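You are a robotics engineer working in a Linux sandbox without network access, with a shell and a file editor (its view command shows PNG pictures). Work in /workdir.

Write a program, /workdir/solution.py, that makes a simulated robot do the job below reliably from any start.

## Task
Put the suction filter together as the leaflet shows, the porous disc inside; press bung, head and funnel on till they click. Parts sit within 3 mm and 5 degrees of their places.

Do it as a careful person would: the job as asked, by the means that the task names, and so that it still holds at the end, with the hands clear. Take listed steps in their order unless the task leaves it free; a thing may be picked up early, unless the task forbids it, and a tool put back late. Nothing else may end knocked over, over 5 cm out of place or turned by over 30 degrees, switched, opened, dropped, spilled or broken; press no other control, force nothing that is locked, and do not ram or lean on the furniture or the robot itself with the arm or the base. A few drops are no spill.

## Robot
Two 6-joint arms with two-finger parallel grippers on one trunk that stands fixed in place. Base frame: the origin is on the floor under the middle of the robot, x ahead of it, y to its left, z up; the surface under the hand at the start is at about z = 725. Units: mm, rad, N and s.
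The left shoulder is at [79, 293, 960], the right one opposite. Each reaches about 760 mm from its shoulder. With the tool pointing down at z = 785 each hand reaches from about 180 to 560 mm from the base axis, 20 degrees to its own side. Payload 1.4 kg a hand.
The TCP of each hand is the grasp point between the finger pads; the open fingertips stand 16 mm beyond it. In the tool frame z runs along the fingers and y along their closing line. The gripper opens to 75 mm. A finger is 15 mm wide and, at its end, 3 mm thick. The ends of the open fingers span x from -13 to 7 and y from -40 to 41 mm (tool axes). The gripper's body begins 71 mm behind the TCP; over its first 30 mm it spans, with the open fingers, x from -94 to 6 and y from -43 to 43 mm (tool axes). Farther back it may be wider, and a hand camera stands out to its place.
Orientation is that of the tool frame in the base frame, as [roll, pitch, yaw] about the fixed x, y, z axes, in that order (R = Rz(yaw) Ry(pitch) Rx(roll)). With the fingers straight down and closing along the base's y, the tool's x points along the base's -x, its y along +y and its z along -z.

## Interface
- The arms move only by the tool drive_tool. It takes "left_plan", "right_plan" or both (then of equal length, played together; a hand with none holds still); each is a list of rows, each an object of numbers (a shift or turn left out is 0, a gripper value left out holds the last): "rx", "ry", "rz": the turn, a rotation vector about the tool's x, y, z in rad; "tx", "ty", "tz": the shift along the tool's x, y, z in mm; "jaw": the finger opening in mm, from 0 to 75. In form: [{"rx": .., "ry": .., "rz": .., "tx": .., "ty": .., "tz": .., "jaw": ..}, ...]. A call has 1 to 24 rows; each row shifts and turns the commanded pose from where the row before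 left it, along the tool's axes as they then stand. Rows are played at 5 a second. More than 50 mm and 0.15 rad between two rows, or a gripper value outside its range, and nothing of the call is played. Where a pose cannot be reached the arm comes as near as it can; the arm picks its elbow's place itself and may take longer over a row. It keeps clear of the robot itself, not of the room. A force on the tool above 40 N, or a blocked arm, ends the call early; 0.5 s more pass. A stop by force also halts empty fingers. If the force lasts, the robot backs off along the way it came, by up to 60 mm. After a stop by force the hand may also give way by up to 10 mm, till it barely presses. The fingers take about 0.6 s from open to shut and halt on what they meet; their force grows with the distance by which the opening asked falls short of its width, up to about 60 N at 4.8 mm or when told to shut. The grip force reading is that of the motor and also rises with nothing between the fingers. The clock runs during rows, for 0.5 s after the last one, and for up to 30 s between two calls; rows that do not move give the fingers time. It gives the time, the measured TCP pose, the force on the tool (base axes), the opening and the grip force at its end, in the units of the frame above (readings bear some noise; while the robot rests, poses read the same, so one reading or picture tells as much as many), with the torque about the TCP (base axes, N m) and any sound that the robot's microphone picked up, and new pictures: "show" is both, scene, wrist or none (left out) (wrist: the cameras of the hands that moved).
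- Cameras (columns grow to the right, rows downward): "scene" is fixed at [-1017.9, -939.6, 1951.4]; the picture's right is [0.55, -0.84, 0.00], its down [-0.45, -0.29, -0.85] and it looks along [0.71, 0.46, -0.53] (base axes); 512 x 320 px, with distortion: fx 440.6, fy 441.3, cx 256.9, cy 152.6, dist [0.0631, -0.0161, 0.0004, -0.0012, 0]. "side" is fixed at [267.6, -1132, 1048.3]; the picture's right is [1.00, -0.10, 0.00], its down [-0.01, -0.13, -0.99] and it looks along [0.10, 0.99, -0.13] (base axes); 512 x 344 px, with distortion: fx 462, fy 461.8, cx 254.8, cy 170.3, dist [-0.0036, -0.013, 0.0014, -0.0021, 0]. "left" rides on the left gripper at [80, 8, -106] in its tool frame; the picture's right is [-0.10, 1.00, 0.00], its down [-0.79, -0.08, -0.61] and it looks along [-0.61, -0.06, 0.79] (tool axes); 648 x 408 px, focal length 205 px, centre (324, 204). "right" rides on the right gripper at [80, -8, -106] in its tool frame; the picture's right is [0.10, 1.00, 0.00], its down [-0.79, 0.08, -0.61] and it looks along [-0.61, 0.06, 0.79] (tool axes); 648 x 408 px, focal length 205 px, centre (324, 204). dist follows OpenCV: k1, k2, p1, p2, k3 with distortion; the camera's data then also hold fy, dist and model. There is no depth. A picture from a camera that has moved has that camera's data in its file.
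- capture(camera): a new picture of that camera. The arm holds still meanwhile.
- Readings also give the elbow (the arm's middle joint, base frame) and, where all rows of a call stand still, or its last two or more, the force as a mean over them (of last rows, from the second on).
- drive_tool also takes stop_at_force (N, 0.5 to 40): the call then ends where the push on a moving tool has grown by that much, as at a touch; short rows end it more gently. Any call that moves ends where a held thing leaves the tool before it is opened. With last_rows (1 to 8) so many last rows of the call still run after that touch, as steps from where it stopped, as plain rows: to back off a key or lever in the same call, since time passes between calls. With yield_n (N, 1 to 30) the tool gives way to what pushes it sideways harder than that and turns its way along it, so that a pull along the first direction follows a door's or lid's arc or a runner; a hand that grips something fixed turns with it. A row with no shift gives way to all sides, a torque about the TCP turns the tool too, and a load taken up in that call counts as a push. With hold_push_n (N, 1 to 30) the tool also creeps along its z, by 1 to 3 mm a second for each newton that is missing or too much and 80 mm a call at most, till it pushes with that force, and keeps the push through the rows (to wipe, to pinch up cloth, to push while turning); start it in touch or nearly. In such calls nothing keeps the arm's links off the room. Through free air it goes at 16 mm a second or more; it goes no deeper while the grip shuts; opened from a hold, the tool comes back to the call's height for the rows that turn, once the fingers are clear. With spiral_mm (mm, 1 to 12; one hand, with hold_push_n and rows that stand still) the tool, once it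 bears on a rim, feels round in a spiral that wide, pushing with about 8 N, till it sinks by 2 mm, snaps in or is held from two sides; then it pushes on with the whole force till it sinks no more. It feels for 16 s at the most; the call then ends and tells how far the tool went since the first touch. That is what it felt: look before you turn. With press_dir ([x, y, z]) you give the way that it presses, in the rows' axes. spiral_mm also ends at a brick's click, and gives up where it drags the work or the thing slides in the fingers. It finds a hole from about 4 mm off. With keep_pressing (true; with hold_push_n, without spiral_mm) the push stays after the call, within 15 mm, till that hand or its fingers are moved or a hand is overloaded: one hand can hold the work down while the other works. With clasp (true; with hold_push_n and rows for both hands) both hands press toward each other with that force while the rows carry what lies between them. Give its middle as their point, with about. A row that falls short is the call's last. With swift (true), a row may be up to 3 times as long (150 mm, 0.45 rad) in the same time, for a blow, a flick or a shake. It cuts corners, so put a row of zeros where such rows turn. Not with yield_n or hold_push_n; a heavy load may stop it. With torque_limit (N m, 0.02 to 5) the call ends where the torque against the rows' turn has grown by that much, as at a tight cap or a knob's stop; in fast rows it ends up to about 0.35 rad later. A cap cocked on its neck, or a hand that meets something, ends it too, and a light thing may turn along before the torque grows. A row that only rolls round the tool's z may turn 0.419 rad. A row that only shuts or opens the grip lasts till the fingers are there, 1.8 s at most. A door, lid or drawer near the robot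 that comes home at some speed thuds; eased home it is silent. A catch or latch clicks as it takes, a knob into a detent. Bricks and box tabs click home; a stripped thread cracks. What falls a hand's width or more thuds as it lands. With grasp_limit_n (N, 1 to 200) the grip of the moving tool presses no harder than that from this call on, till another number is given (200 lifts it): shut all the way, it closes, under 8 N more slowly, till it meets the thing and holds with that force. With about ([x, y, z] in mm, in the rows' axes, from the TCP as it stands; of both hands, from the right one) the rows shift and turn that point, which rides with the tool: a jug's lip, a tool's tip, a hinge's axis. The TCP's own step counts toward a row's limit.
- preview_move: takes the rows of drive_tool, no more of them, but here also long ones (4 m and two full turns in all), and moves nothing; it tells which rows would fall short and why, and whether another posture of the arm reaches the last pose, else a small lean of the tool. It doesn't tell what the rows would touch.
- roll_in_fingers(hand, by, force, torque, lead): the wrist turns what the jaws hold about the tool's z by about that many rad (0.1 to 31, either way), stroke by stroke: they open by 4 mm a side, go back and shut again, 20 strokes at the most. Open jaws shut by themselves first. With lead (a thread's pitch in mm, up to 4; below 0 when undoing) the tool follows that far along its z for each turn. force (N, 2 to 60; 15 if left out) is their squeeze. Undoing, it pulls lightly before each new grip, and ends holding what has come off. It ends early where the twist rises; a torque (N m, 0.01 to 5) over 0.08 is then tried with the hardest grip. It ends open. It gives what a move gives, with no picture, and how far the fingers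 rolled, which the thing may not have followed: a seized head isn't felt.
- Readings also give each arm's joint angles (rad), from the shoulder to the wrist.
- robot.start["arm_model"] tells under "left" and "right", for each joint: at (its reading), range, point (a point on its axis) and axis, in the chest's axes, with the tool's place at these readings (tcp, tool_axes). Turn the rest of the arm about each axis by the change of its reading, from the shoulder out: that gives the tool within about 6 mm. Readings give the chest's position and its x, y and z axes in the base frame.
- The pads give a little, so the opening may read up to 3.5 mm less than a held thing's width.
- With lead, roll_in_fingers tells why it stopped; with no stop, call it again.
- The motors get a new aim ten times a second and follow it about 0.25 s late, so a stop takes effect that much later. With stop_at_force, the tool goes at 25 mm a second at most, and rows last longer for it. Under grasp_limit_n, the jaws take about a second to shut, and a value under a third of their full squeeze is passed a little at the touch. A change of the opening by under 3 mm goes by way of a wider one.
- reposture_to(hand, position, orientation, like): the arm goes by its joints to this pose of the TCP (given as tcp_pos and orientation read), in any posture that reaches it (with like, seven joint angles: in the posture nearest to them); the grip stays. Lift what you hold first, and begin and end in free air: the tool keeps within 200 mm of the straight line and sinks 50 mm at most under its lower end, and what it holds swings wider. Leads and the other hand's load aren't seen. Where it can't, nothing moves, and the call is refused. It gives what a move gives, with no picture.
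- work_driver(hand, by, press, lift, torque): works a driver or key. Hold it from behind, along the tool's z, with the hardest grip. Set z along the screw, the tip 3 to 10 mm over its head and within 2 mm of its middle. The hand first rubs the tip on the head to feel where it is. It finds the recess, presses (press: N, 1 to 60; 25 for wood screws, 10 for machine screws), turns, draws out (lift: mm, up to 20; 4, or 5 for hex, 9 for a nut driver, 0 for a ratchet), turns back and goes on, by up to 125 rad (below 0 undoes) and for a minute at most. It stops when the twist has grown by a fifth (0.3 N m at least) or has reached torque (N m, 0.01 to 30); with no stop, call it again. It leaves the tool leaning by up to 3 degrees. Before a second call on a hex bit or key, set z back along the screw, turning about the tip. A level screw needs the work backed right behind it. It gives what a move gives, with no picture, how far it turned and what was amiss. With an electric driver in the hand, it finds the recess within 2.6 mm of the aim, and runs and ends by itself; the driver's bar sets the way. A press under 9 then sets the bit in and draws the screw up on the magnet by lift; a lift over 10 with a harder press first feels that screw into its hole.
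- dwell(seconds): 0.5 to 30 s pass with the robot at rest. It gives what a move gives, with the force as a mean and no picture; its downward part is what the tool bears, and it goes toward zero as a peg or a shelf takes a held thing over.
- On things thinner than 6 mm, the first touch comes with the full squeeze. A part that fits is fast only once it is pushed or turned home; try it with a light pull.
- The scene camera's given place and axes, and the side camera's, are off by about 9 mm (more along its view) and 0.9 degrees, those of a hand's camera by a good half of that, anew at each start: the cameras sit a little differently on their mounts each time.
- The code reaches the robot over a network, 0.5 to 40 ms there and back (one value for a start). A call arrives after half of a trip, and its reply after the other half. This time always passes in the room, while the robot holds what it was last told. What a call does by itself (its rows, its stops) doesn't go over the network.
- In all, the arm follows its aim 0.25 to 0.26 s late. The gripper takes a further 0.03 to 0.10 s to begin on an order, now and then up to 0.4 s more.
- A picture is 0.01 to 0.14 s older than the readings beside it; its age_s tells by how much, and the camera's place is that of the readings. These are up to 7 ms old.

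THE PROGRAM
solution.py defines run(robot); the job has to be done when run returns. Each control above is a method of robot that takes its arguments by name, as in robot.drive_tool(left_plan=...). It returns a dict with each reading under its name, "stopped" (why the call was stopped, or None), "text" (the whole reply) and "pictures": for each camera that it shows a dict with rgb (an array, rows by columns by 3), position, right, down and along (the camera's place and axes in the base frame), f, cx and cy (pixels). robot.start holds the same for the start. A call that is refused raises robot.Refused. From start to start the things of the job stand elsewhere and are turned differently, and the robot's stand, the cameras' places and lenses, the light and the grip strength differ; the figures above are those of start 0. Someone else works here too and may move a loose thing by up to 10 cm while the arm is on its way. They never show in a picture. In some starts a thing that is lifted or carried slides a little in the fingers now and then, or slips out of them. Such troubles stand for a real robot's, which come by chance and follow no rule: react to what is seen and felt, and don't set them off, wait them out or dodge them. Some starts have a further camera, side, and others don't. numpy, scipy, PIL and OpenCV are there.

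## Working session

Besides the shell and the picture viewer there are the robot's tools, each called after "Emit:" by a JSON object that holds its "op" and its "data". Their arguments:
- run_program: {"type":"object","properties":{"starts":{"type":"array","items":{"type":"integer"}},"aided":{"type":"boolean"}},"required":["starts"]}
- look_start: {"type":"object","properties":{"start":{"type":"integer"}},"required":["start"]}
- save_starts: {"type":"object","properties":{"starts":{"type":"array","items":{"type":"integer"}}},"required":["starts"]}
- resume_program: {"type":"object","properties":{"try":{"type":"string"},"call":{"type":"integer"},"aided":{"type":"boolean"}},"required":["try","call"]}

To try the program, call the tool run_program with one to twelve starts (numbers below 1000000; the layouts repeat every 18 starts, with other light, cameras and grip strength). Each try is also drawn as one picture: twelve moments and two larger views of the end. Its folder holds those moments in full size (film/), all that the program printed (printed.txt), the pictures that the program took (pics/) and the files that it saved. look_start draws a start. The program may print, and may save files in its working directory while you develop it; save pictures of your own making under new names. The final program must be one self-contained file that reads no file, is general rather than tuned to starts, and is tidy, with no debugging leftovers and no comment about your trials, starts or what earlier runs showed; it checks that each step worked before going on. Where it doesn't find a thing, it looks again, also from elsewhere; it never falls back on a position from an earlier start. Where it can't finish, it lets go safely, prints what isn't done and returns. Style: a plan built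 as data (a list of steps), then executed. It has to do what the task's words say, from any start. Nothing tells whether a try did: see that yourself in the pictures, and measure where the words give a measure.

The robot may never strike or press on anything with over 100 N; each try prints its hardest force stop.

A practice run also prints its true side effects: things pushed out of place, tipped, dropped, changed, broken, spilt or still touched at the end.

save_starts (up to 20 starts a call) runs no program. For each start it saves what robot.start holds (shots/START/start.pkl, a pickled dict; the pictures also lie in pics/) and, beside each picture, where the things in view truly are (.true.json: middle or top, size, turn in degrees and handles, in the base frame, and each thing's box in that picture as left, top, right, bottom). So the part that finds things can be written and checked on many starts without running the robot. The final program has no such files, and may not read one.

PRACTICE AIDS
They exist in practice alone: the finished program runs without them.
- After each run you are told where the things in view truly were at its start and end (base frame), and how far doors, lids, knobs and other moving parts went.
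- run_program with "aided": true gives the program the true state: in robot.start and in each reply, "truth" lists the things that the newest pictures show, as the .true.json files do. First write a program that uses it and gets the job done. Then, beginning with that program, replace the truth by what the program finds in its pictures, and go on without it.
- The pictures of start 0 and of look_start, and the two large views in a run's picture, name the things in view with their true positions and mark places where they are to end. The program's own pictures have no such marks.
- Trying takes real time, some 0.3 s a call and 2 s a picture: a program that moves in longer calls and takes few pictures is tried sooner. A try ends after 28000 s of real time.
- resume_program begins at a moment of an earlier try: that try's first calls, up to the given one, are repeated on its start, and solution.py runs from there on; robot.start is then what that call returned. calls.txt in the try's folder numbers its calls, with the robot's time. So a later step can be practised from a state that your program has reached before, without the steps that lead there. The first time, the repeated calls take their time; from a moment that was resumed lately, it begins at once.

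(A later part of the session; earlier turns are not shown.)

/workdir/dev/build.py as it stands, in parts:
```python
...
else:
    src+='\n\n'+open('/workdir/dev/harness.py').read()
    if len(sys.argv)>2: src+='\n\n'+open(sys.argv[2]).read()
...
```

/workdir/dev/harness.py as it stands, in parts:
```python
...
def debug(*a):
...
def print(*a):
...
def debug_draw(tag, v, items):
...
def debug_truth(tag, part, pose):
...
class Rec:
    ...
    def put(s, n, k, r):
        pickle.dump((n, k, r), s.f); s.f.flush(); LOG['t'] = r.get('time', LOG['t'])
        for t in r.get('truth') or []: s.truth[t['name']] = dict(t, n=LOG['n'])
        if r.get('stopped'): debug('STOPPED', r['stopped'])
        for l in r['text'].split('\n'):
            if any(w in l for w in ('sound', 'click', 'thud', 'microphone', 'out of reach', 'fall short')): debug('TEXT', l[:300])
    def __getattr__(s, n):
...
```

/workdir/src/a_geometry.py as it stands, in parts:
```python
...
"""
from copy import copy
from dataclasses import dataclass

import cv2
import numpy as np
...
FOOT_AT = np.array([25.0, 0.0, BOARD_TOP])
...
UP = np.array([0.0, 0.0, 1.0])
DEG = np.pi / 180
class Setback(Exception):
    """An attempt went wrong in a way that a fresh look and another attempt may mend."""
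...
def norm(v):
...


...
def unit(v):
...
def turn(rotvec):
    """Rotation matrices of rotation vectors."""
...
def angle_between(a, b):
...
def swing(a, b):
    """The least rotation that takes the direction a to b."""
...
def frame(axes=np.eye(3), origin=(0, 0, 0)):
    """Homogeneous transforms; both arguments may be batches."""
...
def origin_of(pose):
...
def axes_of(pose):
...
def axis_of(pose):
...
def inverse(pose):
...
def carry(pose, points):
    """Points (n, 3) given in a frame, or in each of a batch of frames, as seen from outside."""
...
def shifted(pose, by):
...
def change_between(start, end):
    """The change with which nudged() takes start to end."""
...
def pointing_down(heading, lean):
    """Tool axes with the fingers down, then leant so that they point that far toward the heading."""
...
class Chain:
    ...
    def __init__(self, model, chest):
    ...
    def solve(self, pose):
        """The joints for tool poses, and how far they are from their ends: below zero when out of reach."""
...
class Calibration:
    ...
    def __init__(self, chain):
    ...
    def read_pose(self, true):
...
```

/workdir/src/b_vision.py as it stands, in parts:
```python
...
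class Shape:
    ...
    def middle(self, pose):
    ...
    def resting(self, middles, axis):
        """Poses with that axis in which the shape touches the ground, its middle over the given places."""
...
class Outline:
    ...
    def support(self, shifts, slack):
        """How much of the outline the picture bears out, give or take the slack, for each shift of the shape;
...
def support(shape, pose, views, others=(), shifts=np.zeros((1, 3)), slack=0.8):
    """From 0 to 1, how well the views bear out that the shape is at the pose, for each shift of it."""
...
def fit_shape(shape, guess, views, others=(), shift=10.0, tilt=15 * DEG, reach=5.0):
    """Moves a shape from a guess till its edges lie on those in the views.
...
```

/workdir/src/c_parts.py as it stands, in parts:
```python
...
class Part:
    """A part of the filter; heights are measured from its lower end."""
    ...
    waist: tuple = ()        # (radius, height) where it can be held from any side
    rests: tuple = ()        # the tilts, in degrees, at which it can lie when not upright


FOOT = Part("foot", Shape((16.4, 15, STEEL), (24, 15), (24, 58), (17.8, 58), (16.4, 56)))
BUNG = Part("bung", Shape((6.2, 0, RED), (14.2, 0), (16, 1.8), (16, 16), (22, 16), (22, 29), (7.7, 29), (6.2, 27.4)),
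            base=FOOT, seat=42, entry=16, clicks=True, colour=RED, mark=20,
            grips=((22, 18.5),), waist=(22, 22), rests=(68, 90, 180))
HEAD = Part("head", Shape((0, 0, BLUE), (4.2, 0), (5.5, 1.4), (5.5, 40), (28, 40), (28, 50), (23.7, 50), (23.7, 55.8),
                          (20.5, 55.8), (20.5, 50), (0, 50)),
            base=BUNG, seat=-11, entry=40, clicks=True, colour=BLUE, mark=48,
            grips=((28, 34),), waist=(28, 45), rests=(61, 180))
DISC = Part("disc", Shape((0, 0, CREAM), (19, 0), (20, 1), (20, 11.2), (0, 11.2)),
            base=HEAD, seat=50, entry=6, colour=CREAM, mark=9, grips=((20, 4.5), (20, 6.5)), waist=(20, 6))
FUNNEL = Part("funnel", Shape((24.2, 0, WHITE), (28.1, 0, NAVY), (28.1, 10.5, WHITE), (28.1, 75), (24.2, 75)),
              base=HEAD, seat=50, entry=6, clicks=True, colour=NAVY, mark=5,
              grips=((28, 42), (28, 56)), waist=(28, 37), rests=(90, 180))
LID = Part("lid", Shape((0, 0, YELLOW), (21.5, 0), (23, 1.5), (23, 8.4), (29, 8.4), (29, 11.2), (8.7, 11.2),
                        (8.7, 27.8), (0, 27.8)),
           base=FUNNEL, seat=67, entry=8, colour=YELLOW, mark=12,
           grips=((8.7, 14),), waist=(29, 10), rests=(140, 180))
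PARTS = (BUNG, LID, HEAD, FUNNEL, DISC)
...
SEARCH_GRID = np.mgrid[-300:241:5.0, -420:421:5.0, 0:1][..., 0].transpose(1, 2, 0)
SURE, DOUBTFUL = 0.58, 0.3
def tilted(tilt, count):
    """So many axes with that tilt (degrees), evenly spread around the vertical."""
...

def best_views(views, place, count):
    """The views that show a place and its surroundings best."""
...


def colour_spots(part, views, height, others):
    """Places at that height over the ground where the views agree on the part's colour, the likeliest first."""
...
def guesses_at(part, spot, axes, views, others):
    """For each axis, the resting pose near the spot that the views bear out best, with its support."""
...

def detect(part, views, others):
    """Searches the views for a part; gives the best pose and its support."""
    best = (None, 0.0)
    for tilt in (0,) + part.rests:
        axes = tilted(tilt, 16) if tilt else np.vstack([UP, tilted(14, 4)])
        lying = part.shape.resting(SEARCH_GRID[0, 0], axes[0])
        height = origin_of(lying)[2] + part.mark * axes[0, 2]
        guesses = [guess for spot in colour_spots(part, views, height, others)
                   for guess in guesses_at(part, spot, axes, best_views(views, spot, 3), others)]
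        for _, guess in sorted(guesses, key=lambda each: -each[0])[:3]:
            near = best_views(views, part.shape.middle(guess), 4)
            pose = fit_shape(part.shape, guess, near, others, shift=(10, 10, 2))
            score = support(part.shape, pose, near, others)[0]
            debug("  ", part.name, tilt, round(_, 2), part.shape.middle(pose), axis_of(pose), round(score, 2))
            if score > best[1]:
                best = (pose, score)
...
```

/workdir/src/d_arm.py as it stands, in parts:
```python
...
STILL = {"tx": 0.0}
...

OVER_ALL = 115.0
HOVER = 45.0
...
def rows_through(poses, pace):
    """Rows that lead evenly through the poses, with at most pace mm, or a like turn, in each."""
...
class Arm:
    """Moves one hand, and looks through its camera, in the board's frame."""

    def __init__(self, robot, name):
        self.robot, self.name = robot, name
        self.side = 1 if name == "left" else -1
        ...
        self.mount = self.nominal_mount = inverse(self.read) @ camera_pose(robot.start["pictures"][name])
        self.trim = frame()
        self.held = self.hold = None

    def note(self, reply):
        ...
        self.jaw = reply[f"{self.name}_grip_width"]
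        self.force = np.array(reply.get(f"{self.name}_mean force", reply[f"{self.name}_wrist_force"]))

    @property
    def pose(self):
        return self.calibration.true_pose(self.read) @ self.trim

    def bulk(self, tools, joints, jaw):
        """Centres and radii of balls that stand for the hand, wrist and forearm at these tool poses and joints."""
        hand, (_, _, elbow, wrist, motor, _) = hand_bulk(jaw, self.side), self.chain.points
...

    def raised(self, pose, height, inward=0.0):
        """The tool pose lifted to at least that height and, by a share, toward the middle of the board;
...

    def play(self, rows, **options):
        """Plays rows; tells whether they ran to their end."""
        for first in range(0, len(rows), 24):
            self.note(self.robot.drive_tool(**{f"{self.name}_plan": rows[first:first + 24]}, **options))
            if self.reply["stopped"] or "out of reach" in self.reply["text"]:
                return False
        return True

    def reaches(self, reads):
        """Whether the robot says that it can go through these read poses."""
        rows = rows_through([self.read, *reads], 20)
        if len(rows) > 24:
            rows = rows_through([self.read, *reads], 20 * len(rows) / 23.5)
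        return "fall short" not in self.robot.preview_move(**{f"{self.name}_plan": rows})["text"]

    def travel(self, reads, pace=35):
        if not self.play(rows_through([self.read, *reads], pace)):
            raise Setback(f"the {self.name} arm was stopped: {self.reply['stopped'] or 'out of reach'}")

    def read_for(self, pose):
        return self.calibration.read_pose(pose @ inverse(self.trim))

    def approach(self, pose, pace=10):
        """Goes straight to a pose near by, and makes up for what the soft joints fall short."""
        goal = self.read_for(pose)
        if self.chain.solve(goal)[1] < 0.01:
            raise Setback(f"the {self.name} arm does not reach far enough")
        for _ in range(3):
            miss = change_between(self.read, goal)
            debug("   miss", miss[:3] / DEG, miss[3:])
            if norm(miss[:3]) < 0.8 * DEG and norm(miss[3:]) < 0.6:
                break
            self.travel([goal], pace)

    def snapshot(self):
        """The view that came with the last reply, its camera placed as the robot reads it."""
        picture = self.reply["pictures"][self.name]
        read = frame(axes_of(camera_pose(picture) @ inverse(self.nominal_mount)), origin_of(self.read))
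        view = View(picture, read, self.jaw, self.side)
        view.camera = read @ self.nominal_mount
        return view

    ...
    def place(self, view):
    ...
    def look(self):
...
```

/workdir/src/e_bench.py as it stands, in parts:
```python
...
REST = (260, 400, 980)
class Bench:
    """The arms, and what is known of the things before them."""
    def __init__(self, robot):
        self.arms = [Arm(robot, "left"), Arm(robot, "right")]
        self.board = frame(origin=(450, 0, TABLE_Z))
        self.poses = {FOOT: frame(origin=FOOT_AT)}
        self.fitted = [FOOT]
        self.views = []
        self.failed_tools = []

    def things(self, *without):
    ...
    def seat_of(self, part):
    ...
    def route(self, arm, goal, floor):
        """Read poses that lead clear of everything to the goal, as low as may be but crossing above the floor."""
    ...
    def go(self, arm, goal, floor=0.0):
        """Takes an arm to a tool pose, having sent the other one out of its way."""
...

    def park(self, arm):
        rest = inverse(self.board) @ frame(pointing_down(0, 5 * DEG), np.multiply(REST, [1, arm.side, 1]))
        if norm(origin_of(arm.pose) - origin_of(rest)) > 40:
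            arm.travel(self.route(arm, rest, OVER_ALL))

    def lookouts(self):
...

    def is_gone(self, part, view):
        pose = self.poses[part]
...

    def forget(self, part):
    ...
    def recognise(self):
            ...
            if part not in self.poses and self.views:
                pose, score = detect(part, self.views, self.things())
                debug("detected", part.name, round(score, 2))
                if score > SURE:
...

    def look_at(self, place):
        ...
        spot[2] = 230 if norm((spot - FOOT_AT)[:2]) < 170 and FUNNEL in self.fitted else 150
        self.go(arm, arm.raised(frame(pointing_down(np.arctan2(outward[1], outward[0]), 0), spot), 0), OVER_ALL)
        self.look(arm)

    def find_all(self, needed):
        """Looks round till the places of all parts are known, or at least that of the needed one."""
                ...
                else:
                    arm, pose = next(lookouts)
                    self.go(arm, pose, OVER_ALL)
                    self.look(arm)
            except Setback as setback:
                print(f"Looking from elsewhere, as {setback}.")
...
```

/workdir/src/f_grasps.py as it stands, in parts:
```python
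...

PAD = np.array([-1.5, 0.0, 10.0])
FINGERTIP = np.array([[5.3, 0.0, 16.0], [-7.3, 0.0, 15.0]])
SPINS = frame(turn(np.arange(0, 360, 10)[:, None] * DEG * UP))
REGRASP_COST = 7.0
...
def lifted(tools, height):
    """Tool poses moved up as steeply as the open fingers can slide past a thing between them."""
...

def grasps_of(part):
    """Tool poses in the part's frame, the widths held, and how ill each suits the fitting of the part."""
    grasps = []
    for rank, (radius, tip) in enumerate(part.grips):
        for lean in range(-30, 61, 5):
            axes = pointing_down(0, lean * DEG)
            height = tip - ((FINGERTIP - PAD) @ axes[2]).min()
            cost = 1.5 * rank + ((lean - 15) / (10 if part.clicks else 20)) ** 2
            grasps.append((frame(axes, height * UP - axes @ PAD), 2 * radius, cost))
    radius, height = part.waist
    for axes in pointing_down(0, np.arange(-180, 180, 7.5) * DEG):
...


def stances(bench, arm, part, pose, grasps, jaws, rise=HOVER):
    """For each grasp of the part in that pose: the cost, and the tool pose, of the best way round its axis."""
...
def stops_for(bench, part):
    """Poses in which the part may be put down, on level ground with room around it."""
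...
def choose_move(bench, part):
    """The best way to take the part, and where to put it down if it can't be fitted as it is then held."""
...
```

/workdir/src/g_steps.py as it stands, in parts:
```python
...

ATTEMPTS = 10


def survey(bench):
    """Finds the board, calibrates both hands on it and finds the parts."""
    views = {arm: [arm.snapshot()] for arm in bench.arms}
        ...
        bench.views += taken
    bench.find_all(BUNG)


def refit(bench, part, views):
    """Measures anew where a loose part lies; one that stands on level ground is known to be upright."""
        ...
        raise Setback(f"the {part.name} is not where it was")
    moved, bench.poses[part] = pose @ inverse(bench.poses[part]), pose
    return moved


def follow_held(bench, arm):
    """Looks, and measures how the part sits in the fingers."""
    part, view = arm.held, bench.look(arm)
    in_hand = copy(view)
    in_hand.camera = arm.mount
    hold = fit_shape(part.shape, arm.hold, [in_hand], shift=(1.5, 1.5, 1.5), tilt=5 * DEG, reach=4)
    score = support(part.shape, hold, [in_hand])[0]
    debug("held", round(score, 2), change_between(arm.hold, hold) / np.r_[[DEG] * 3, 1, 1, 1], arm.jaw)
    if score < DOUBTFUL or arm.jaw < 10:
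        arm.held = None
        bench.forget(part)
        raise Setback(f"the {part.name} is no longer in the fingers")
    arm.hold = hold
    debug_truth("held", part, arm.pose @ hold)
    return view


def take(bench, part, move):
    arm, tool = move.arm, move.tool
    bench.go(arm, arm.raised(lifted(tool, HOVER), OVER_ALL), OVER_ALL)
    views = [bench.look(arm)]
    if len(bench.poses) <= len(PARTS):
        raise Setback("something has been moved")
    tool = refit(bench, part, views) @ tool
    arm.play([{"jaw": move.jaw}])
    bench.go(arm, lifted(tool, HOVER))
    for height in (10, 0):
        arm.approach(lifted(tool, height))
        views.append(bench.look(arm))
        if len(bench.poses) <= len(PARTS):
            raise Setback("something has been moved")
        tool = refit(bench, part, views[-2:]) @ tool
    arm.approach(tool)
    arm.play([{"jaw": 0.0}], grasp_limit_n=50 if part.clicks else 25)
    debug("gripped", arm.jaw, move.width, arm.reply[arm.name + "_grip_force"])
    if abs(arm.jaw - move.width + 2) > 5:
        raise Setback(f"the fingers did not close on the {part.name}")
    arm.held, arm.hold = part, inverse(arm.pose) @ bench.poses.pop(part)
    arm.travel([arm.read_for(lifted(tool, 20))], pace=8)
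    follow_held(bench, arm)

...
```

```bash
cd /workdir && python - <<'EOF'
import re
def sub(f, a, b):
    s = open(f).read(); assert s.count(a) == 1, (f, a, s.count(a)); open(f, 'w').write(s.replace(a, b))
f='src/d_arm.py'
s=open(f).read()
i=s.index('    def play(self, rows'); j=s.index('    def snapshot')
s=s[:i]+'''    def play(self, rows, **options):
        for first in range(0, len(rows), 24):
            self.note(self.robot.drive_tool(**{f"{self.name}_plan": rows[first:first + 24]}, **options))
            if self.reply["stopped"] or "out of reach" in self.reply["text"]:
                self.aim = self.read
                raise Setback(f"the {self.name} arm was stopped ({self.reply['stopped'] or 'out of reach'})")

    def open(self, gap):
        self.gap = gap
        if abs(self.jaw - gap) > 1:
            self.play([{"jaw": float(min(self.jaw + 7, gap))}, {"jaw": float(gap)}])

    def reaches(self, reads):
        """Whether the robot says that it can go through these read poses."""
        rows = rows_through([self.aim, *reads], 20)
        if len(rows) > 24:
            rows = rows_through([self.aim, *reads], 20 * len(rows) / 23.5)
        try:
            return "fall short" not in self.robot.preview_move(**{f"{self.name}_plan": rows})["text"]
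        except self.robot.Refused:
            return False

    def steer(self, reads, pace):
        """Leads the commanded pose through read poses, and lets the arm come to rest."""
        self.play(rows_through([self.aim, *reads], pace) + [STILL] * 2)
        self.aim = reads[-1]

    def travel(self, reads):
        """A long move through free air."""
        self.lead = np.zeros(3)
        self.steer(reads, 20 if self.held else 35)
        if norm(origin_of(self.aim) - origin_of(self.read)) > 9:
            debug("rebased", origin_of(self.aim) - origin_of(self.read), self.force)
            self.aim = self.read

    def read_for(self, pose):
        read = self.calibration.read_pose(pose @ inverse(self.trim))
        if self.chain.solve(read)[1] < 0.01:
            raise Setback(f"the {self.name} arm does not reach far enough")
        return read

    def glide(self, pose):
        """A short, slow and straight move."""
        aim = shifted(self.read_for(pose), self.lead)
        self.steer([aim], np.clip(norm(origin_of(aim) - origin_of(self.aim)) / 5, 1.5, 8))

    def approach(self, pose, tolerance, point=PAD):
        """Glides to a pose, and makes up for what the soft joints leave that point of the tool off its place."""
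        for _ in range(4):
            self.glide(pose)
            miss = (carry(self.read_for(pose), point[None]) - carry(self.read, point[None]))[0]
            debug("   miss", miss, self.lead)
            if norm(miss * [1, 1, 0.5]) < tolerance:
                return
            self.lead = np.clip(self.lead + 0.7 * miss, -7, 7)

'''+s[j:]
open(f,'w').write(s)
sub(f,'''    def __init__(self, robot, name):
        self.robot, self.name = robot, name''','''    def __init__(self, robot, name, sounds):
        self.robot, self.name, self.sounds = robot, name, sounds''')
sub(f,'''        self.trim = frame()
        self.held = self.hold = None
''','''        self.aim = self.read          # the pose that the motors were last told
        self.lead = np.zeros(3)       # how far that has to lie beyond a goal, for the joints' friction
        self.trim = frame()           # what the last picture adds to the calibration
        self.gap = WIDE_OPEN          # how far the fingers have room to open
        self.held = self.hold = None  # the part in the fingers, and its pose in the tool's frame
''')
sub(f,'''reply[f"{self.name}_wrist_force"]))
''','''reply[f"{self.name}_wrist_force"]))
        self.sounds += re.findall("snap|click|pop", str(reply.get("heard")))
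''')
sub(f,'''OVER_ALL = 115.0''','''PAD = np.array([-1.5, 0.0, 10.0])
FINGERTIP = np.array([[5.3, 0.0, 17.5], [-7.3, 0.0, 16.5]])
OVER_ALL = 115.0''')
sub(f,'''    def bulk(self''','''    @property
    def load(self):
        """The pose of the held part."""
        return self.pose @ self.hold

    def bulk(self''')
sub('src/a_geometry.py','from copy import copy\n','import re\nfrom collections import Counter\nfrom copy import copy\n')
sub('src/a_geometry.py','from dataclasses import dataclass\n','from dataclasses import dataclass\nfrom typing import Callable\n')

f='src/f_grasps.py'
sub(f,'''PAD = np.array([-1.5, 0.0, 10.0])
FINGERTIP = np.array([[5.3, 0.0, 16.0], [-7.3, 0.0, 15.0]])
''','')
sub(f,'''def grasps_of(part):
    """Tool poses in the part's frame, the widths held, and how ill each suits the fitting of the part."""
    grasps = []
    for rank, (radius, tip) in enumerate(part.grips):
        for lean in range(-30, 61, 5):
            axes = pointing_down(0, lean * DEG)
            height = tip - ((FINGERTIP - PAD) @ axes[2]).min()
            cost = 1.5 * rank + ((lean - 15) / (10 if part.clicks else 20)) ** 2
            grasps.append((frame(axes, height * UP - axes @ PAD), 2 * radius, cost))
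''','''def from_above(lean, height, centre):
    """The tool pose with that lean (degrees), its fingertips at that height and a point of it on the z axis."""
    axes = pointing_down(0, lean * DEG)
    return frame(axes, (height - ((FINGERTIP - centre) @ axes[2]).min()) * UP - axes @ centre)


def grasps_of(part):
    """Tool poses in the part's frame, the widths held, and how ill each suits the fitting of the part."""
    grasps = [(from_above(lean, height, PAD), 2 * radius, 1.5 * rank + ((lean - 12) / 16) ** 2)
              for rank, (radius, height) in enumerate(part.grips) for lean in range(-30, 61, 5)]
''')
open(f,'a').write('''

def choose_press(bench, part):
    """The best arm and tool pose, and the opening, with which to set both fingertips on top of a fitted part."""
    radius, height = part.top
    leans = np.arange(0, 51, 5)
    touches = np.array([from_above(lean, height, FINGERTIP[0] if lean else PAD) for lean in leans])
    jaws = np.full(len(leans), 2 * radius - 3)
    costs, tools = map(np.array, zip(*(stances(bench, arm, part, bench.poses[part], touches, jaws, 25)
                                       for arm in bench.arms)))
    costs += ((leans - 10) / 12) ** 2 + [[norm(origin_of(arm.pose) - FOOT_AT) / 200] for arm in bench.arms]
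    if not np.isfinite(costs.min()):
        raise Setback(f"no hand can press on the {part.name}")
    side, lean = np.unravel_index(costs.argmin(), costs.shape)
    return bench.arms[side], tools[side, lean], jaws[lean]
''')

f='src/c_parts.py'
sub(f,'''    rests: tuple = ()  ''','''    top: tuple = ()          # (radius, height) where fingertips can press on it
    rests: tuple = ()  ''')
sub(f,'grips=((22, 18.5),), waist=(22, 22), rests','grips=((22, 12), (22, 18)), waist=(22, 22), top=(14, 29), rests')
sub(f,'grips=((28, 34),), waist=(28, 45), rests','grips=((28, 25), (28, 34)), waist=(28, 45), top=(12, 50), rests')
sub(f,'colour=CREAM, mark=9, grips=((20, 4.5), (20, 6.5)), waist=(20, 6))','colour=CREAM, mark=9,\n            grips=((20, 3.5), (20, 6)), waist=(20, 6), top=(12, 11.2))')
sub(f,'grips=((28, 42), (28, 56)), waist=(28, 37), rests','grips=((28, 40), (28, 54)), waist=(28, 37), top=(26, 75), rests')
sub(f,'grips=((8.7, 14),), waist=(29, 10), rests','grips=((8.7, 13.5),), waist=(29, 10), top=(4, 27.8), rests')
sub(f,'''def detect(part, views, others):
    """Searches the views for a part; gives the best pose and its support."""
    best = (None, 0.0)
    for tilt in (0,) + part.rests:
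        axes = tilted(tilt, 16) if tilt else np.vstack([UP, tilted(14, 4)])
        lying = part.shape.resting(SEARCH_GRID[0, 0], axes[0])
        height = origin_of(lying)[2] + part.mark * axes[0, 2]
        guesses = [guess for spot in colour_spots(part, views, height, others)
                   for guess in guesses_at(part, spot, axes, best_views(views, spot, 3), others)]
        for _, guess in sorted(guesses, key=lambda each: -each[0])[:3]:
            near = best_views(views, part.shape.middle(guess), 4)
            pose = fit_shape(part.shape, guess, near, others, shift=(10, 10, 2))
            score = support(part.shape, pose, near, others)[0]
            debug("  ", part.name, tilt, round(_, 2), part.shape.middle(pose), axis_of(pose), round(score, 2))
''','''def guesses_on_ground(part, tilt, views, others):
    axes = tilted(tilt, 16) if tilt else ABOUT_UPRIGHT
    height = origin_of(part.shape.resting(SEARCH_GRID[0, 0], axes[0]))[2] + part.mark * axes[0, 2]
    for spot in colour_spots(part, views, height, others):
        yield from guesses_at(part, spot, axes, best_views(views, spot, 3), others)


def guesses_on_seat(part, seat, views, others):
    """Poses in which the part sits in its place, or has stuck on the way there, with their support."""
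    shifts = np.mgrid[-8:9:4, -8:9:4, 0:part.entry + 4:4].reshape(3, -1).T
    near = best_views(views, part.shape.middle(seat), 3)
    for pose in frame(swing(UP, ABOUT_UPRIGHT), origin_of(seat)):
        scores = support(part.shape, pose, near, others, shifts, slack=2.5)
        yield scores.max(), shifted(pose, shifts[scores.argmax()])


def detect(part, views, others, seat=None):
    """Searches the views for a part; gives the best pose and its support."""
    best = (None, 0.0)
    families = [guesses_on_ground(part, tilt, views, others) for tilt in (0,) + part.rests]
    if seat is not None:
        families.append(guesses_on_seat(part, seat, views, others))
    for guesses in families:
        for _, guess in sorted(guesses, key=lambda each: -each[0])[:3]:
            near = best_views(views, part.shape.middle(guess), 4)
            pose = fit_shape(part.shape, guess, near, others, shift=(10, 10, 2))
            score = support(part.shape, pose, near, others)[0]
            debug("  ", part.name, round(_, 2), part.shape.middle(pose), axis_of(pose), round(score, 2))
''')
sub(f,'''def best_views(views''','''ABOUT_UPRIGHT = np.vstack([UP, tilted(14, 4)])


def best_views(views''')

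f='src/e_bench.py'
sub(f,'''        self.arms = [Arm(robot, "left"), Arm(robot, "right")]
''','''        self.sounds = []
        self.arms = [Arm(robot, name, self.sounds) for name in ("left", "right")]
''')
sub(f,'''        self.fitted = [FOOT]
        self.views = []
        self.failed_tools = []
''','''        self.fitted = []
        self.views = []
        self.failed_tools = []

    @property
    def clicks(self):
        """How many joints have been heard to click home, and not to pop apart again."""
        return len(self.sounds) - 2 * self.sounds.count("pop")
''')
sub(f,'''                pose, score = detect(part, self.views, self.things())
''','''                seat = self.seat_of(part) if part.base in self.fitted else None
                pose, score = detect(part, self.views, self.things(), seat)
''')
sub(f,'''    def is_gone(self''','''    def look_from(self, arm, pose):
        self.go(arm, pose, OVER_ALL)
        arm.open(WIDE_OPEN)
        return self.look(arm)

    def is_gone(self''')
sub(f,'''        self.go(arm, arm.raised(frame(pointing_down(np.arctan2(outward[1], outward[0]), 0), spot), 0), OVER_ALL)
        self.look(arm)
''','''        self.look_from(arm, arm.raised(frame(pointing_down(np.arctan2(outward[1], outward[0]), 0), spot), 0))
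''')
sub(f,'''                    arm, pose = next(lookouts)
                    self.go(arm, pose, OVER_ALL)
                    self.look(arm)
''','''                    self.look_from(*next(lookouts))
''')

f='src/g_steps.py'
s=open(f).read()
s=s[:s.index('def follow_held')]
s=s.replace('ATTEMPTS = 10\n','TOUCH, PRESS, FIRM_PRESS = 4.0, 10.0, 22.0\nEMPTY_JAW = 6.0\n').replace('def survey(bench):','def survey(bench, foot):').replace('''    """Finds the board, calibrates both hands on it and finds the parts."""''','''    """Finds the board, on which the foot is fixed, and calibrates both hands on it."""''').replace('    bench.find_all(BUNG)\n','    bench.fitted.append(foot)\n')
s+='''def follow_held(bench, arm):
    """Looks, and measures how the part sits in the fingers, where it may have slid."""
    part, view = arm.held, bench.look(arm)
    if arm.jaw < EMPTY_JAW:
        raise Setback(f"the {part.name} has slipped out of the fingers")
    in_hand = [copy(view)]
    in_hand[0].camera = arm.mount
    down = unit(-UP @ axes_of(arm.pose) * [1, 0, 1])
    slides = np.mgrid[-4:29:2, -6:7:2].reshape(2, -1).T @ [down, np.cross(down, [0, 1, 0])]
    best = fit_shape(part.shape, arm.hold, in_hand, shift=1.0, tilt=3 * DEG, reach=3)
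    best_score = support(part.shape, best, in_hand)[0] + 0.04
    for swivel in (0, 12, -12, 25, -25, 45, -45):
        guess = frame(turn([0, swivel * DEG, 0]), PAD) @ shifted(arm.hold, -PAD)
        guess = shifted(guess, slides[support(part.shape, guess, in_hand, shifts=slides, slack=1.5).argmax()])
        hold = fit_shape(part.shape, guess, in_hand, shift=(4, 1.5, 4), tilt=8 * DEG, reach=4)
        score = support(part.shape, hold, in_hand)[0]
        if score > best_score:
            best, best_score = hold, score + 0.04
        if best_score > SURE:
            break
    debug("held", round(best_score - 0.04, 2), change_between(arm.hold, best) / np.r_[[DEG] * 3, 1, 1, 1], arm.jaw)
    if best_score < DOUBTFUL:
        raise Setback(f"it can't be seen how the {part.name} sits in the fingers")
    arm.hold = best
    debug_truth("held", part, arm.load)
    return view


def take(bench, part, move):
    """Comes down on a part, looking again and again, grips it and lifts it."""
    arm, grasp, known = move.arm, inverse(bench.poses[part]) @ move.tool, len(bench.poses)
    views = []

    def aim_anew(view):
        if len(bench.poses) < known:
            raise Setback("something has been moved")
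        views.append(view)
        refit(bench, part, views[-2:])
        return bench.poses[part] @ grasp

    tool = aim_anew(bench.look_from(arm, arm.raised(lifted(move.tool, HOVER), OVER_ALL)))
    arm.open(move.jaw)
    bench.go(arm, lifted(tool, HOVER))
    for height in (20, 6):
        arm.approach(lifted(tool, height), 2.0)
        tool = aim_anew(bench.look(arm))
    arm.approach(tool, 1.0)
    arm.play([{"jaw": 0.0}], grasp_limit_n=50 if part.clicks else 25)
    debug("gripped", arm.jaw, move.width, arm.reply[arm.name + "_grip_force"], arm.force)
    if abs(arm.jaw - move.width + 2) > 5:
        bench.failed_tools.append((arm, tool))
        raise Setback(f"the fingers did not close on the {part.name}")
    arm.held, arm.hold = part, inverse(arm.pose) @ bench.poses.pop(part)
    arm.glide(lifted(tool, 20))
    follow_held(bench, arm)


def tool_for(arm, pose):
    """The tool pose, turned least from the present one, that brings the held part to that pose."""
    return frame(swing(axis_of(arm.load), axis_of(pose)) @ axes_of(arm.load), origin_of(pose)) @ inverse(arm.hold)


def holding_stance(bench, arm, pose, height):
    """The cost, and the best tool pose, for lowering the held part from that height into a pose."""
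    for spare in (6, 12):
        (cost,), (tool,) = stances(bench, arm, arm.held, shifted(pose, spare * UP), inverse(arm.hold)[None],
                                   np.array([arm.gap]), height - spare)
        if np.isfinite(cost):
            break
    return cost + spare, shifted(tool, (height - spare) * UP)


def bring(bench, arm, pose, height):
    cost, tool = holding_stance(bench, arm, pose, height)
    if not np.isfinite(cost):
        raise Setback(f"the {arm.held.name} can't be put there as it is held")
    bench.go(arm, tool)


def push_down(bench, arm, home, start, end, force):
    """Lowers the tool from one height over a pose to another, but only till a click or till it bears with
    that force. Gives the height that it has got to, and leaves it barely pressing."""
    clicks, idle = bench.clicks, np.clip(arm.force[2], -2, 2)
    height = start
    while height > end:
        height = max(height - (5 if 8 < height < start - 7 else 2), end)
        arm.glide(shifted(home, height * UP))
        lag = origin_of(arm.pose - home)[2] - height
        debug("  push", round(height, 1), origin_of(arm.pose - home), arm.force, arm.reply[arm.name + "_ft_torque"])
        if bench.clicks > clicks or arm.force[2] - idle + lag > 1.7 * force:
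            break
    reached = origin_of(arm.pose - home)[2] + 0.13 * (arm.force[2] - idle)
    if reached - height > 2:
        arm.glide(shifted(home, (reached - 1) * UP))
    debug("pushed", round(reached, 1), "eased", arm.force, bench.sounds)
    return reached


def let_go(bench, arm):
    bench.poses[arm.held], arm.held = arm.load, None
    arm.open(arm.gap)
    arm.glide(arm.raised(lifted(arm.pose, 35), 0))


def set_down(bench, arm, stop=None):
    """Puts the held part down in that pose or else, of the free places, in the one that suits its hold."""
    if stop is None:
        stop = min(stops_for(bench, arm.held), key=lambda pose: holding_stance(bench, arm, pose, 25)[0])
    bring(bench, arm, stop, 25)
    follow_held(bench, arm)
    home = tool_for(arm, stop)
    arm.approach(shifted(home, 7 * UP), 2.0)
    push_down(bench, arm, home, 7, -3, TOUCH)
    let_go(bench, arm)


def sight_fitted(bench, part, view, others):
    """Corrects, by a little, where a fitted part stands as this view has it."""
    bench.poses[part] = fit_shape(part.shape, bench.poses[part], [view], bench.things(part) + others,
                                  shift=(0.7, 0.7, 0.01), tilt=0.005 * DEG, reach=2.5)
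    debug_truth("base", part, bench.poses[part])
    debug_draw("base", view, others + [(part.shape, bench.poses[part])])


def insert(bench, arm):
    """Lines the held part up over its place and lowers it in; where it lands on the rim, tries close by."""
    part = arm.held
    bring(bench, arm, bench.seat_of(part), part.entry + 22)
    gaps = (10, 3, 1.5)
    for offset in np.vstack([np.zeros((2, 3)), 1.3 * tilted(90, 4), 2.5 * tilted(90, 6)]):
        for gap in gaps:
            view = follow_held(bench, arm)
            sight_fitted(bench, part.base, view, [(part.shape, arm.load)])
            home = tool_for(arm, shifted(bench.seat_of(part), offset))
            arm.approach(shifted(home, (part.entry + gap) * UP), 0.4 + gap / 8, origin_of(arm.hold))
        height = push_down(bench, arm, home, part.entry + gap, -14, PRESS if part.clicks else TOUCH)
        if height < part.entry - 2.2:
            return
        gaps = (1.5,)
        arm.glide(shifted(home, (part.entry + 8) * UP))
    raise Setback(f"the {part.name} does not go in")


def is_seated(bench, part):
    pose, seat = bench.poses[part], bench.seat_of(part)
    return norm(part.shape.middle(pose) - part.shape.middle(seat)) < 3 and angle_between(axis_of(pose), UP) < 4 * DEG


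def fit_part(bench, part):
    """Takes a part and puts it into its place, or else down where it can be taken in a better way."""
    bench.find_all(part)
    if not is_seated(bench, part):
        move = choose_move(bench, part)
        take(bench, part, move)
        if move.stop is not None:
            set_down(bench, move.arm, move.stop)
            return
        clicks = bench.clicks
        insert(bench, move.arm)
        let_go(bench, move.arm)
        bench.forget(part)
        view = bench.look(move.arm)
        seat, others = bench.seat_of(part), bench.things()
        pose = fit_shape(part.shape, seat, [view], others, shift=(1, 1, 3), tilt=5 * DEG, reach=4)
        score = support(part.shape, pose, [view], others)[0]
        debug_truth(f"placed {score:.2f} {part.shape.middle(pose) - part.shape.middle(seat)}", part, pose)
        debug_draw("placed", view, [(part.shape, pose), (part.base.shape, bench.poses[part.base])])
        bench.poses[part] = pose
        if not (part.clicks and bench.clicks > clicks or score > DOUBTFUL and is_seated(bench, part)):
            del bench.poses[part]
            raise Setback(f"the {part.name} does not sit right")
    bench.poses[part] = bench.seat_of(part)
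    bench.fitted.append(part)


def press_home(bench, part):
    """Presses with both fingertips on the top of what has been put together, till it clicks."""
    top = bench.fitted[-1]
    arm, tool, jaw = choose_press(bench, top)
    touch = inverse(bench.poses[top]) @ tool
    bench.go(arm, shifted(tool, 25 * UP))
    arm.open(jaw)
    for gap in (10, 4):
        sight_fitted(bench, top, bench.look(arm), [])
        tool = bench.poses[top] @ touch
        arm.approach(shifted(tool, gap * UP), 1.0)
    push_down(bench, arm, tool, gap, -25, FIRM_PRESS)
    arm.glide(shifted(tool, 25 * UP))
    if not has_clicked(bench, part):
        raise Setback(f"the {part.name} has not clicked")


def clear_hands(bench, _=None):
    for arm in bench.arms:
        bench.park(arm)


def recover(bench):
    """Leaves both hands empty: puts down what is still held, and forgets where a lost part was seen."""
    for arm in bench.arms:
        if arm.held:
            arm.play([STILL] * 3)
            if arm.jaw > EMPTY_JAW:
                set_down(bench, arm)
            arm.held, bench.views = None, []
        arm.open(arm.gap)


# -------------------------------------------------------------------------------------------------- plan

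def is_fitted(bench, part):
    return part in bench.fitted


def has_clicked(bench, part):
    return bench.clicks >= sum(each.clicks for each in bench.fitted[:bench.fitted.index(part) + 1])


def hands_are_clear(bench, _):
    return all(bench.is_parked(arm) for arm in bench.arms)


@dataclass(frozen=True)
class Step:
    aim: str
    action: Callable
    is_done: Callable
    part: Part = None
    attempts: int = 14


PLAN = [
    Step("find the foot", survey, is_fitted, FOOT, 3),
    Step("put the bung into the foot", fit_part, is_fitted, BUNG),
    Step("press the bung on till it clicks", press_home, has_clicked, BUNG, 4),
    Step("put the head into the bung", fit_part, is_fitted, HEAD),
    Step("press the head on till it clicks", press_home, has_clicked, HEAD, 4),
    Step("lay the disc into the head", fit_part, is_fitted, DISC),
    Step("put the funnel on the head", fit_part, is_fitted, FUNNEL),
    Step("press the funnel on till it clicks", press_home, has_clicked, FUNNEL, 4),
    Step("put the lid on the funnel", fit_part, is_fitted, LID),
    Step("take the hands away", clear_hands, hands_are_clear, attempts=3),
]


def run(robot):
    """Works at the first step of the plan that isn't done, till all are or one has used up its attempts."""
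    bench, tries = Bench(robot), Counter()
    while step := next((step for step in PLAN if not step.is_done(bench, step.part)), None):
        tries[step] += 1
        giving_up = tries[step] > step.attempts
        debug("STEP", step.aim, tries[step])
        try:
            recover(bench)
            (clear_hands if giving_up else step.action)(bench, step.part)
        except Setback as setback:
            print(f"Could not {step.aim} this time: {setback}.")
        if giving_up:
            print("Not done: " + "; ".join(later.aim for later in PLAN[PLAN.index(step):-1]) + ".")
            return
    print("The suction filter is put together.")
'''
s=s.replace('''    moved, bench.poses[part] = pose @ inverse(bench.poses[part]), pose
    return moved
''','''    before = bench.poses[part]
    bench.poses[part] = frame(swing(axis_of(before), axis_of(pose)) @ axes_of(before), origin_of(pose))
''')
open(f,'w').write(s)
sub('src/e_bench.py','''    def park(self, arm):
        rest = inverse(self.board) @ frame(pointing_down(0, 5 * DEG), np.multiply(REST, [1, arm.side, 1]))
        if norm(origin_of(arm.pose) - origin_of(rest)) > 40:
            arm.travel(self.route(arm, rest, OVER_ALL))
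''','''    def rest_of(self, arm):
        return inverse(self.board) @ frame(pointing_down(0, 5 * DEG), np.multiply(REST, [1, arm.side, 1]))

    def is_parked(self, arm):
        return norm(origin_of(arm.pose) - origin_of(self.rest_of(arm))) < 40

    def park(self, arm):
        if not self.is_parked(arm):
            arm.travel(self.route(arm, self.rest_of(arm), OVER_ALL))
''')
sub('dev/harness.py',"('sound', 'click',","('heard', 'sound', 'click',")
EOF
python dev/build.py dev
```

```text
1636 lines
```

Emit:
{"op": "run_program", "data": {"starts": [13,0,1,4], "aided": true}}

```text
start 13: the program crashed; ended at 39 s after 15 calls; force stops 0; side effects: none; picture: runs/015_start13/film.png
truly, at the start (base frame, mm): porous disc middle [297.0, 137.0, 735.0], turned 133.0 degrees; funnel lid middle [351.0, -165.0, 747.0], turned -143.0 degrees; rubber bung middle [507.0, 217.0, 747.0], turned 104.0 degrees; filter head middle [317.0, -70.0, 761.0], turned -163.0 degrees; filter funnel middle [447.0, 108.0, 770.0], turned 77.0 degrees; filter set board middle [430.0, -10.0, 743.0], turned -90.0 degrees; suction foot middle [457.0, -10.0, 762.0], turned -90.0 degrees
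truly, at the end (base frame, mm): porous disc middle [297.0, 137.0, 735.0], turned 133.0 degrees; funnel lid middle [351.0, -165.0, 747.0], turned -143.0 degrees; rubber bung middle [507.0, 217.0, 747.0], turned 104.0 degrees; filter head middle [317.0, -70.0, 761.0], turned -163.0 degrees; filter funnel middle [447.0, 108.0, 770.0], turned 77.0 degrees; folded teal t-shirt middle [424.0, -569.0, 754.0], turned -89.0 degrees; folded teal t-shirt middle [441.0, -564.0, 734.0], turned -91.0 degrees
Traceback (most recent call last):
  File "solution.py", line 1629, in g
    try: f(LOG['rec'])
         ~^^^^^^^^^^^^
  File "solution.py", line 1582, in run
    (clear_hands if giving_up else step.action)(bench, step.part)
    ~~~~~~~~~~~~~~~~~~~~~~~~~~~~~~~~~~~~~~~~~~~^^^^^^^^^^^^^^^^^^
  File "solution.py", line 1481, in fit_part
    take(bench, part, move)
    ~~~~^^^^^^^^^^^^^^^^^^^
  File "solution.py", line 1368, in take
    tool = aim_anew(bench.look_from(arm, arm.raised(lifted(move.tool, HOVER), OVER_ALL)))
                    ~~~~~~~~~~~~~~~^^^^^^^^^^^^^^^^^^^^^^^^^^^^^^^^^^^^^^^^^^^^^^^^^^^^^
  File "solution.py", line 1083, in look_from
    self.go(arm, pose, OVER_ALL)
    ~~~~~~~^^^^^^^^^^^^^^^^^^^^^
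  File "solution.py", line 1053, in go
    arm.travel(self.route(arm, goal, floor), pace=22 if arm.held else 35)
    ~~~~~~~~~~^^^^^^^^^^^^^^^^^^^^^^^^^^^^^^^^^^^^^^^^^^^^^^^^^^^^^^^^^^^
TypeError: Arm.travel() got an unexpected keyword argument 'pace'

start 0: the program crashed; ended at 38 s after 15 calls; force stops 0; side effects: none; picture: runs/015_start0/film.png
truly, at the start (base frame, mm): porous disc middle [286.0, -27.0, 731.0], turned 170.0 degrees; funnel lid middle [364.0, -186.0, 747.0], turned 78.0 degrees; rubber bung middle [484.0, 229.0, 747.0], turned -126.0 degrees; filter head middle [535.0, -143.0, 761.0], turned 152.0 degrees; filter funnel middle [299.0, 176.0, 768.0], turned 101.0 degrees; suction foot middle [457.0, 40.0, 762.0], turned -90.0 degrees; filter set board middle [430.0, 40.0, 743.0], turned -90.0 degrees; suction filter leaflet middle [729.0, -31.0, 858.0], turned -93.0 degrees
truly, at the end (base frame, mm): porous disc middle [286.0, -27.0, 731.0], turned 170.0 degrees; funnel lid middle [364.0, -186.0, 747.0], turned 78.0 degrees; rubber bung middle [484.0, 229.0, 747.0], turned -126.0 degrees; filter head middle [535.0, -143.0, 761.0], turned 152.0 degrees; filter funnel middle [299.0, 176.0, 768.0], turned 101.0 degrees; folded teal t-shirt middle [424.0, -519.0, 754.0], turned -89.0 degrees; folded teal t-shirt middle [441.0, -514.0, 734.0], turned -91.0 degrees
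Traceback (most recent call last):
  File "solution.py", line 1629, in g
    try: f(LOG['rec'])
         ~^^^^^^^^^^^^
  File "solution.py", line 1582, in run
    (clear_hands if giving_up else step.action)(bench, step.part)
    ~~~~~~~~~~~~~~~~~~~~~~~~~~~~~~~~~~~~~~~~~~~^^^^^^^^^^^^^^^^^^
  File "solution.py", line 1481, in fit_part
    take(bench, part, move)
    ~~~~^^^^^^^^^^^^^^^^^^^
  File "solution.py", line 1368, in take
    tool = aim_anew(bench.look_from(arm, arm.raised(lifted(move.tool, HOVER), OVER_ALL)))
                    ~~~~~~~~~~~~~~~^^^^^^^^^^^^^^^^^^^^^^^^^^^^^^^^^^^^^^^^^^^^^^^^^^^^^
  File "solution.py", line 1083, in look_from
    self.go(arm, pose, OVER_ALL)
    ~~~~~~~^^^^^^^^^^^^^^^^^^^^^
  File "solution.py", line 1053, in go
    arm.travel(self.route(arm, goal, floor), pace=22 if arm.held else 35)
    ~~~~~~~~~~^^^^^^^^^^^^^^^^^^^^^^^^^^^^^^^^^^^^^^^^^^^^^^^^^^^^^^^^^^^
TypeError: Arm.travel() got an unexpected keyword argument 'pace'

start 1: the program crashed; ended at 38 s after 15 calls; force stops 0; side effects: none; picture: runs/015_start1/film.png
truly, at the start (base frame, mm): porous disc middle [515.0, 267.0, 731.0], turned 90.0 degrees; funnel lid middle [323.0, -108.0, 747.0], turned 50.0 degrees; rubber bung middle [354.0, 148.0, 747.0], turned 89.0 degrees; filter head middle [351.0, -259.0, 761.0], turned -160.0 degrees; filter funnel middle [561.0, 29.0, 768.0], turned 2.0 degrees; suction foot middle [457.0, -10.0, 762.0], turned -90.0 degrees; filter set board middle [430.0, -10.0, 743.0], turned -90.0 degrees
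truly, at the end (base frame, mm): porous disc middle [515.0, 267.0, 731.0], turned 90.0 degrees; funnel lid middle [323.0, -108.0, 747.0], turned 50.0 degrees; rubber bung middle [354.0, 148.0, 747.0], turned 89.0 degrees; filter head middle [351.0, -259.0, 761.0], turned -160.0 degrees; filter funnel middle [561.0, 29.0, 768.0], turned 2.0 degrees; folded teal t-shirt middle [424.0, -569.0, 754.0], turned -89.0 degrees; folded teal t-shirt middle [441.0, -564.0, 734.0], turned -91.0 degrees
Traceback (most recent call last):
  File "solution.py", line 1629, in g
    try: f(LOG['rec'])
         ~^^^^^^^^^^^^
  File "solution.py", line 1582, in run
    (clear_hands if giving_up else step.action)(bench, step.part)
    ~~~~~~~~~~~~~~~~~~~~~~~~~~~~~~~~~~~~~~~~~~~^^^^^^^^^^^^^^^^^^
  File "solution.py", line 1481, in fit_part
    take(bench, part, move)
    ~~~~^^^^^^^^^^^^^^^^^^^
  File "solution.py", line 1368, in take
    tool = aim_anew(bench.look_from(arm, arm.raised(lifted(move.tool, HOVER), OVER_ALL)))
                    ~~~~~~~~~~~~~~~^^^^^^^^^^^^^^^^^^^^^^^^^^^^^^^^^^^^^^^^^^^^^^^^^^^^^
  File "solution.py", line 1083, in look_from
    self.go(arm, pose, OVER_ALL)
    ~~~~~~~^^^^^^^^^^^^^^^^^^^^^
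  File "solution.py", line 1053, in go
    arm.travel(self.route(arm, goal, floor), pace=22 if arm.held else 35)
    ~~~~~~~~~~^^^^^^^^^^^^^^^^^^^^^^^^^^^^^^^^^^^^^^^^^^^^^^^^^^^^^^^^^^^
TypeError: Arm.travel() got an unexpected keyword argument 'pace'

start 4: the program crashed; ended at 39 s after 15 calls; force stops 0; side effects: none; picture: runs/015_start4/film.png
truly, at the start (base frame, mm): porous disc middle [479.0, 214.0, 739.0], turned -143.0 degrees; funnel lid middle [249.0, 118.0, 744.0], turned -87.0 degrees; rubber bung middle [276.0, 4.0, 747.0], turned -167.0 degrees; filter head middle [429.0, -197.0, 761.0], turned 31.0 degrees; filter funnel middle [364.0, 260.0, 767.0], turned -132.0 degrees; suction foot middle [407.0, -10.0, 762.0], turned -90.0 degrees; filter set board middle [380.0, -10.0, 743.0], turned -90.0 degrees; suction filter leaflet middle [655.0, -74.0, 858.0], turned -80.0 degrees
truly, at the end (base frame, mm): porous disc middle [479.0, 214.0, 739.0], turned -143.0 degrees; funnel lid middle [249.0, 118.0, 744.0], turned -87.0 degrees; rubber bung middle [276.0, 4.0, 747.0], turned -167.0 degrees; filter head middle [429.0, -197.0, 761.0], turned 31.0 degrees; filter funnel middle [364.0, 260.0, 767.0], turned -132.0 degrees; folded teal t-shirt middle [374.0, -569.0, 754.0], turned -89.0 degrees; folded teal t-shirt middle [391.0, -564.0, 734.0], turned -91.0 degrees
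Traceback (most recent call last):
  File "solution.py", line 1629, in g
    try: f(LOG['rec'])
         ~^^^^^^^^^^^^
  File "solution.py", line 1582, in run
    (clear_hands if giving_up else step.action)(bench, step.part)
    ~~~~~~~~~~~~~~~~~~~~~~~~~~~~~~~~~~~~~~~~~~~^^^^^^^^^^^^^^^^^^
  File "solution.py", line 1481, in fit_part
    take(bench, part, move)
    ~~~~^^^^^^^^^^^^^^^^^^^
  File "solution.py", line 1368, in take
    tool = aim_anew(bench.look_from(arm, arm.raised(lifted(move.tool, HOVER), OVER_ALL)))
                    ~~~~~~~~~~~~~~~^^^^^^^^^^^^^^^^^^^^^^^^^^^^^^^^^^^^^^^^^^^^^^^^^^^^^
  File "solution.py", line 1083, in look_from
    self.go(arm, pose, OVER_ALL)
    ~~~~~~~^^^^^^^^^^^^^^^^^^^^^
  File "solution.py", line 1053, in go
    arm.travel(self.route(arm, goal, floor), pace=22 if arm.held else 35)
    ~~~~~~~~~~^^^^^^^^^^^^^^^^^^^^^^^^^^^^^^^^^^^^^^^^^^^^^^^^^^^^^^^^^^^
TypeError: Arm.travel() got an unexpected keyword argument 'pace'
```

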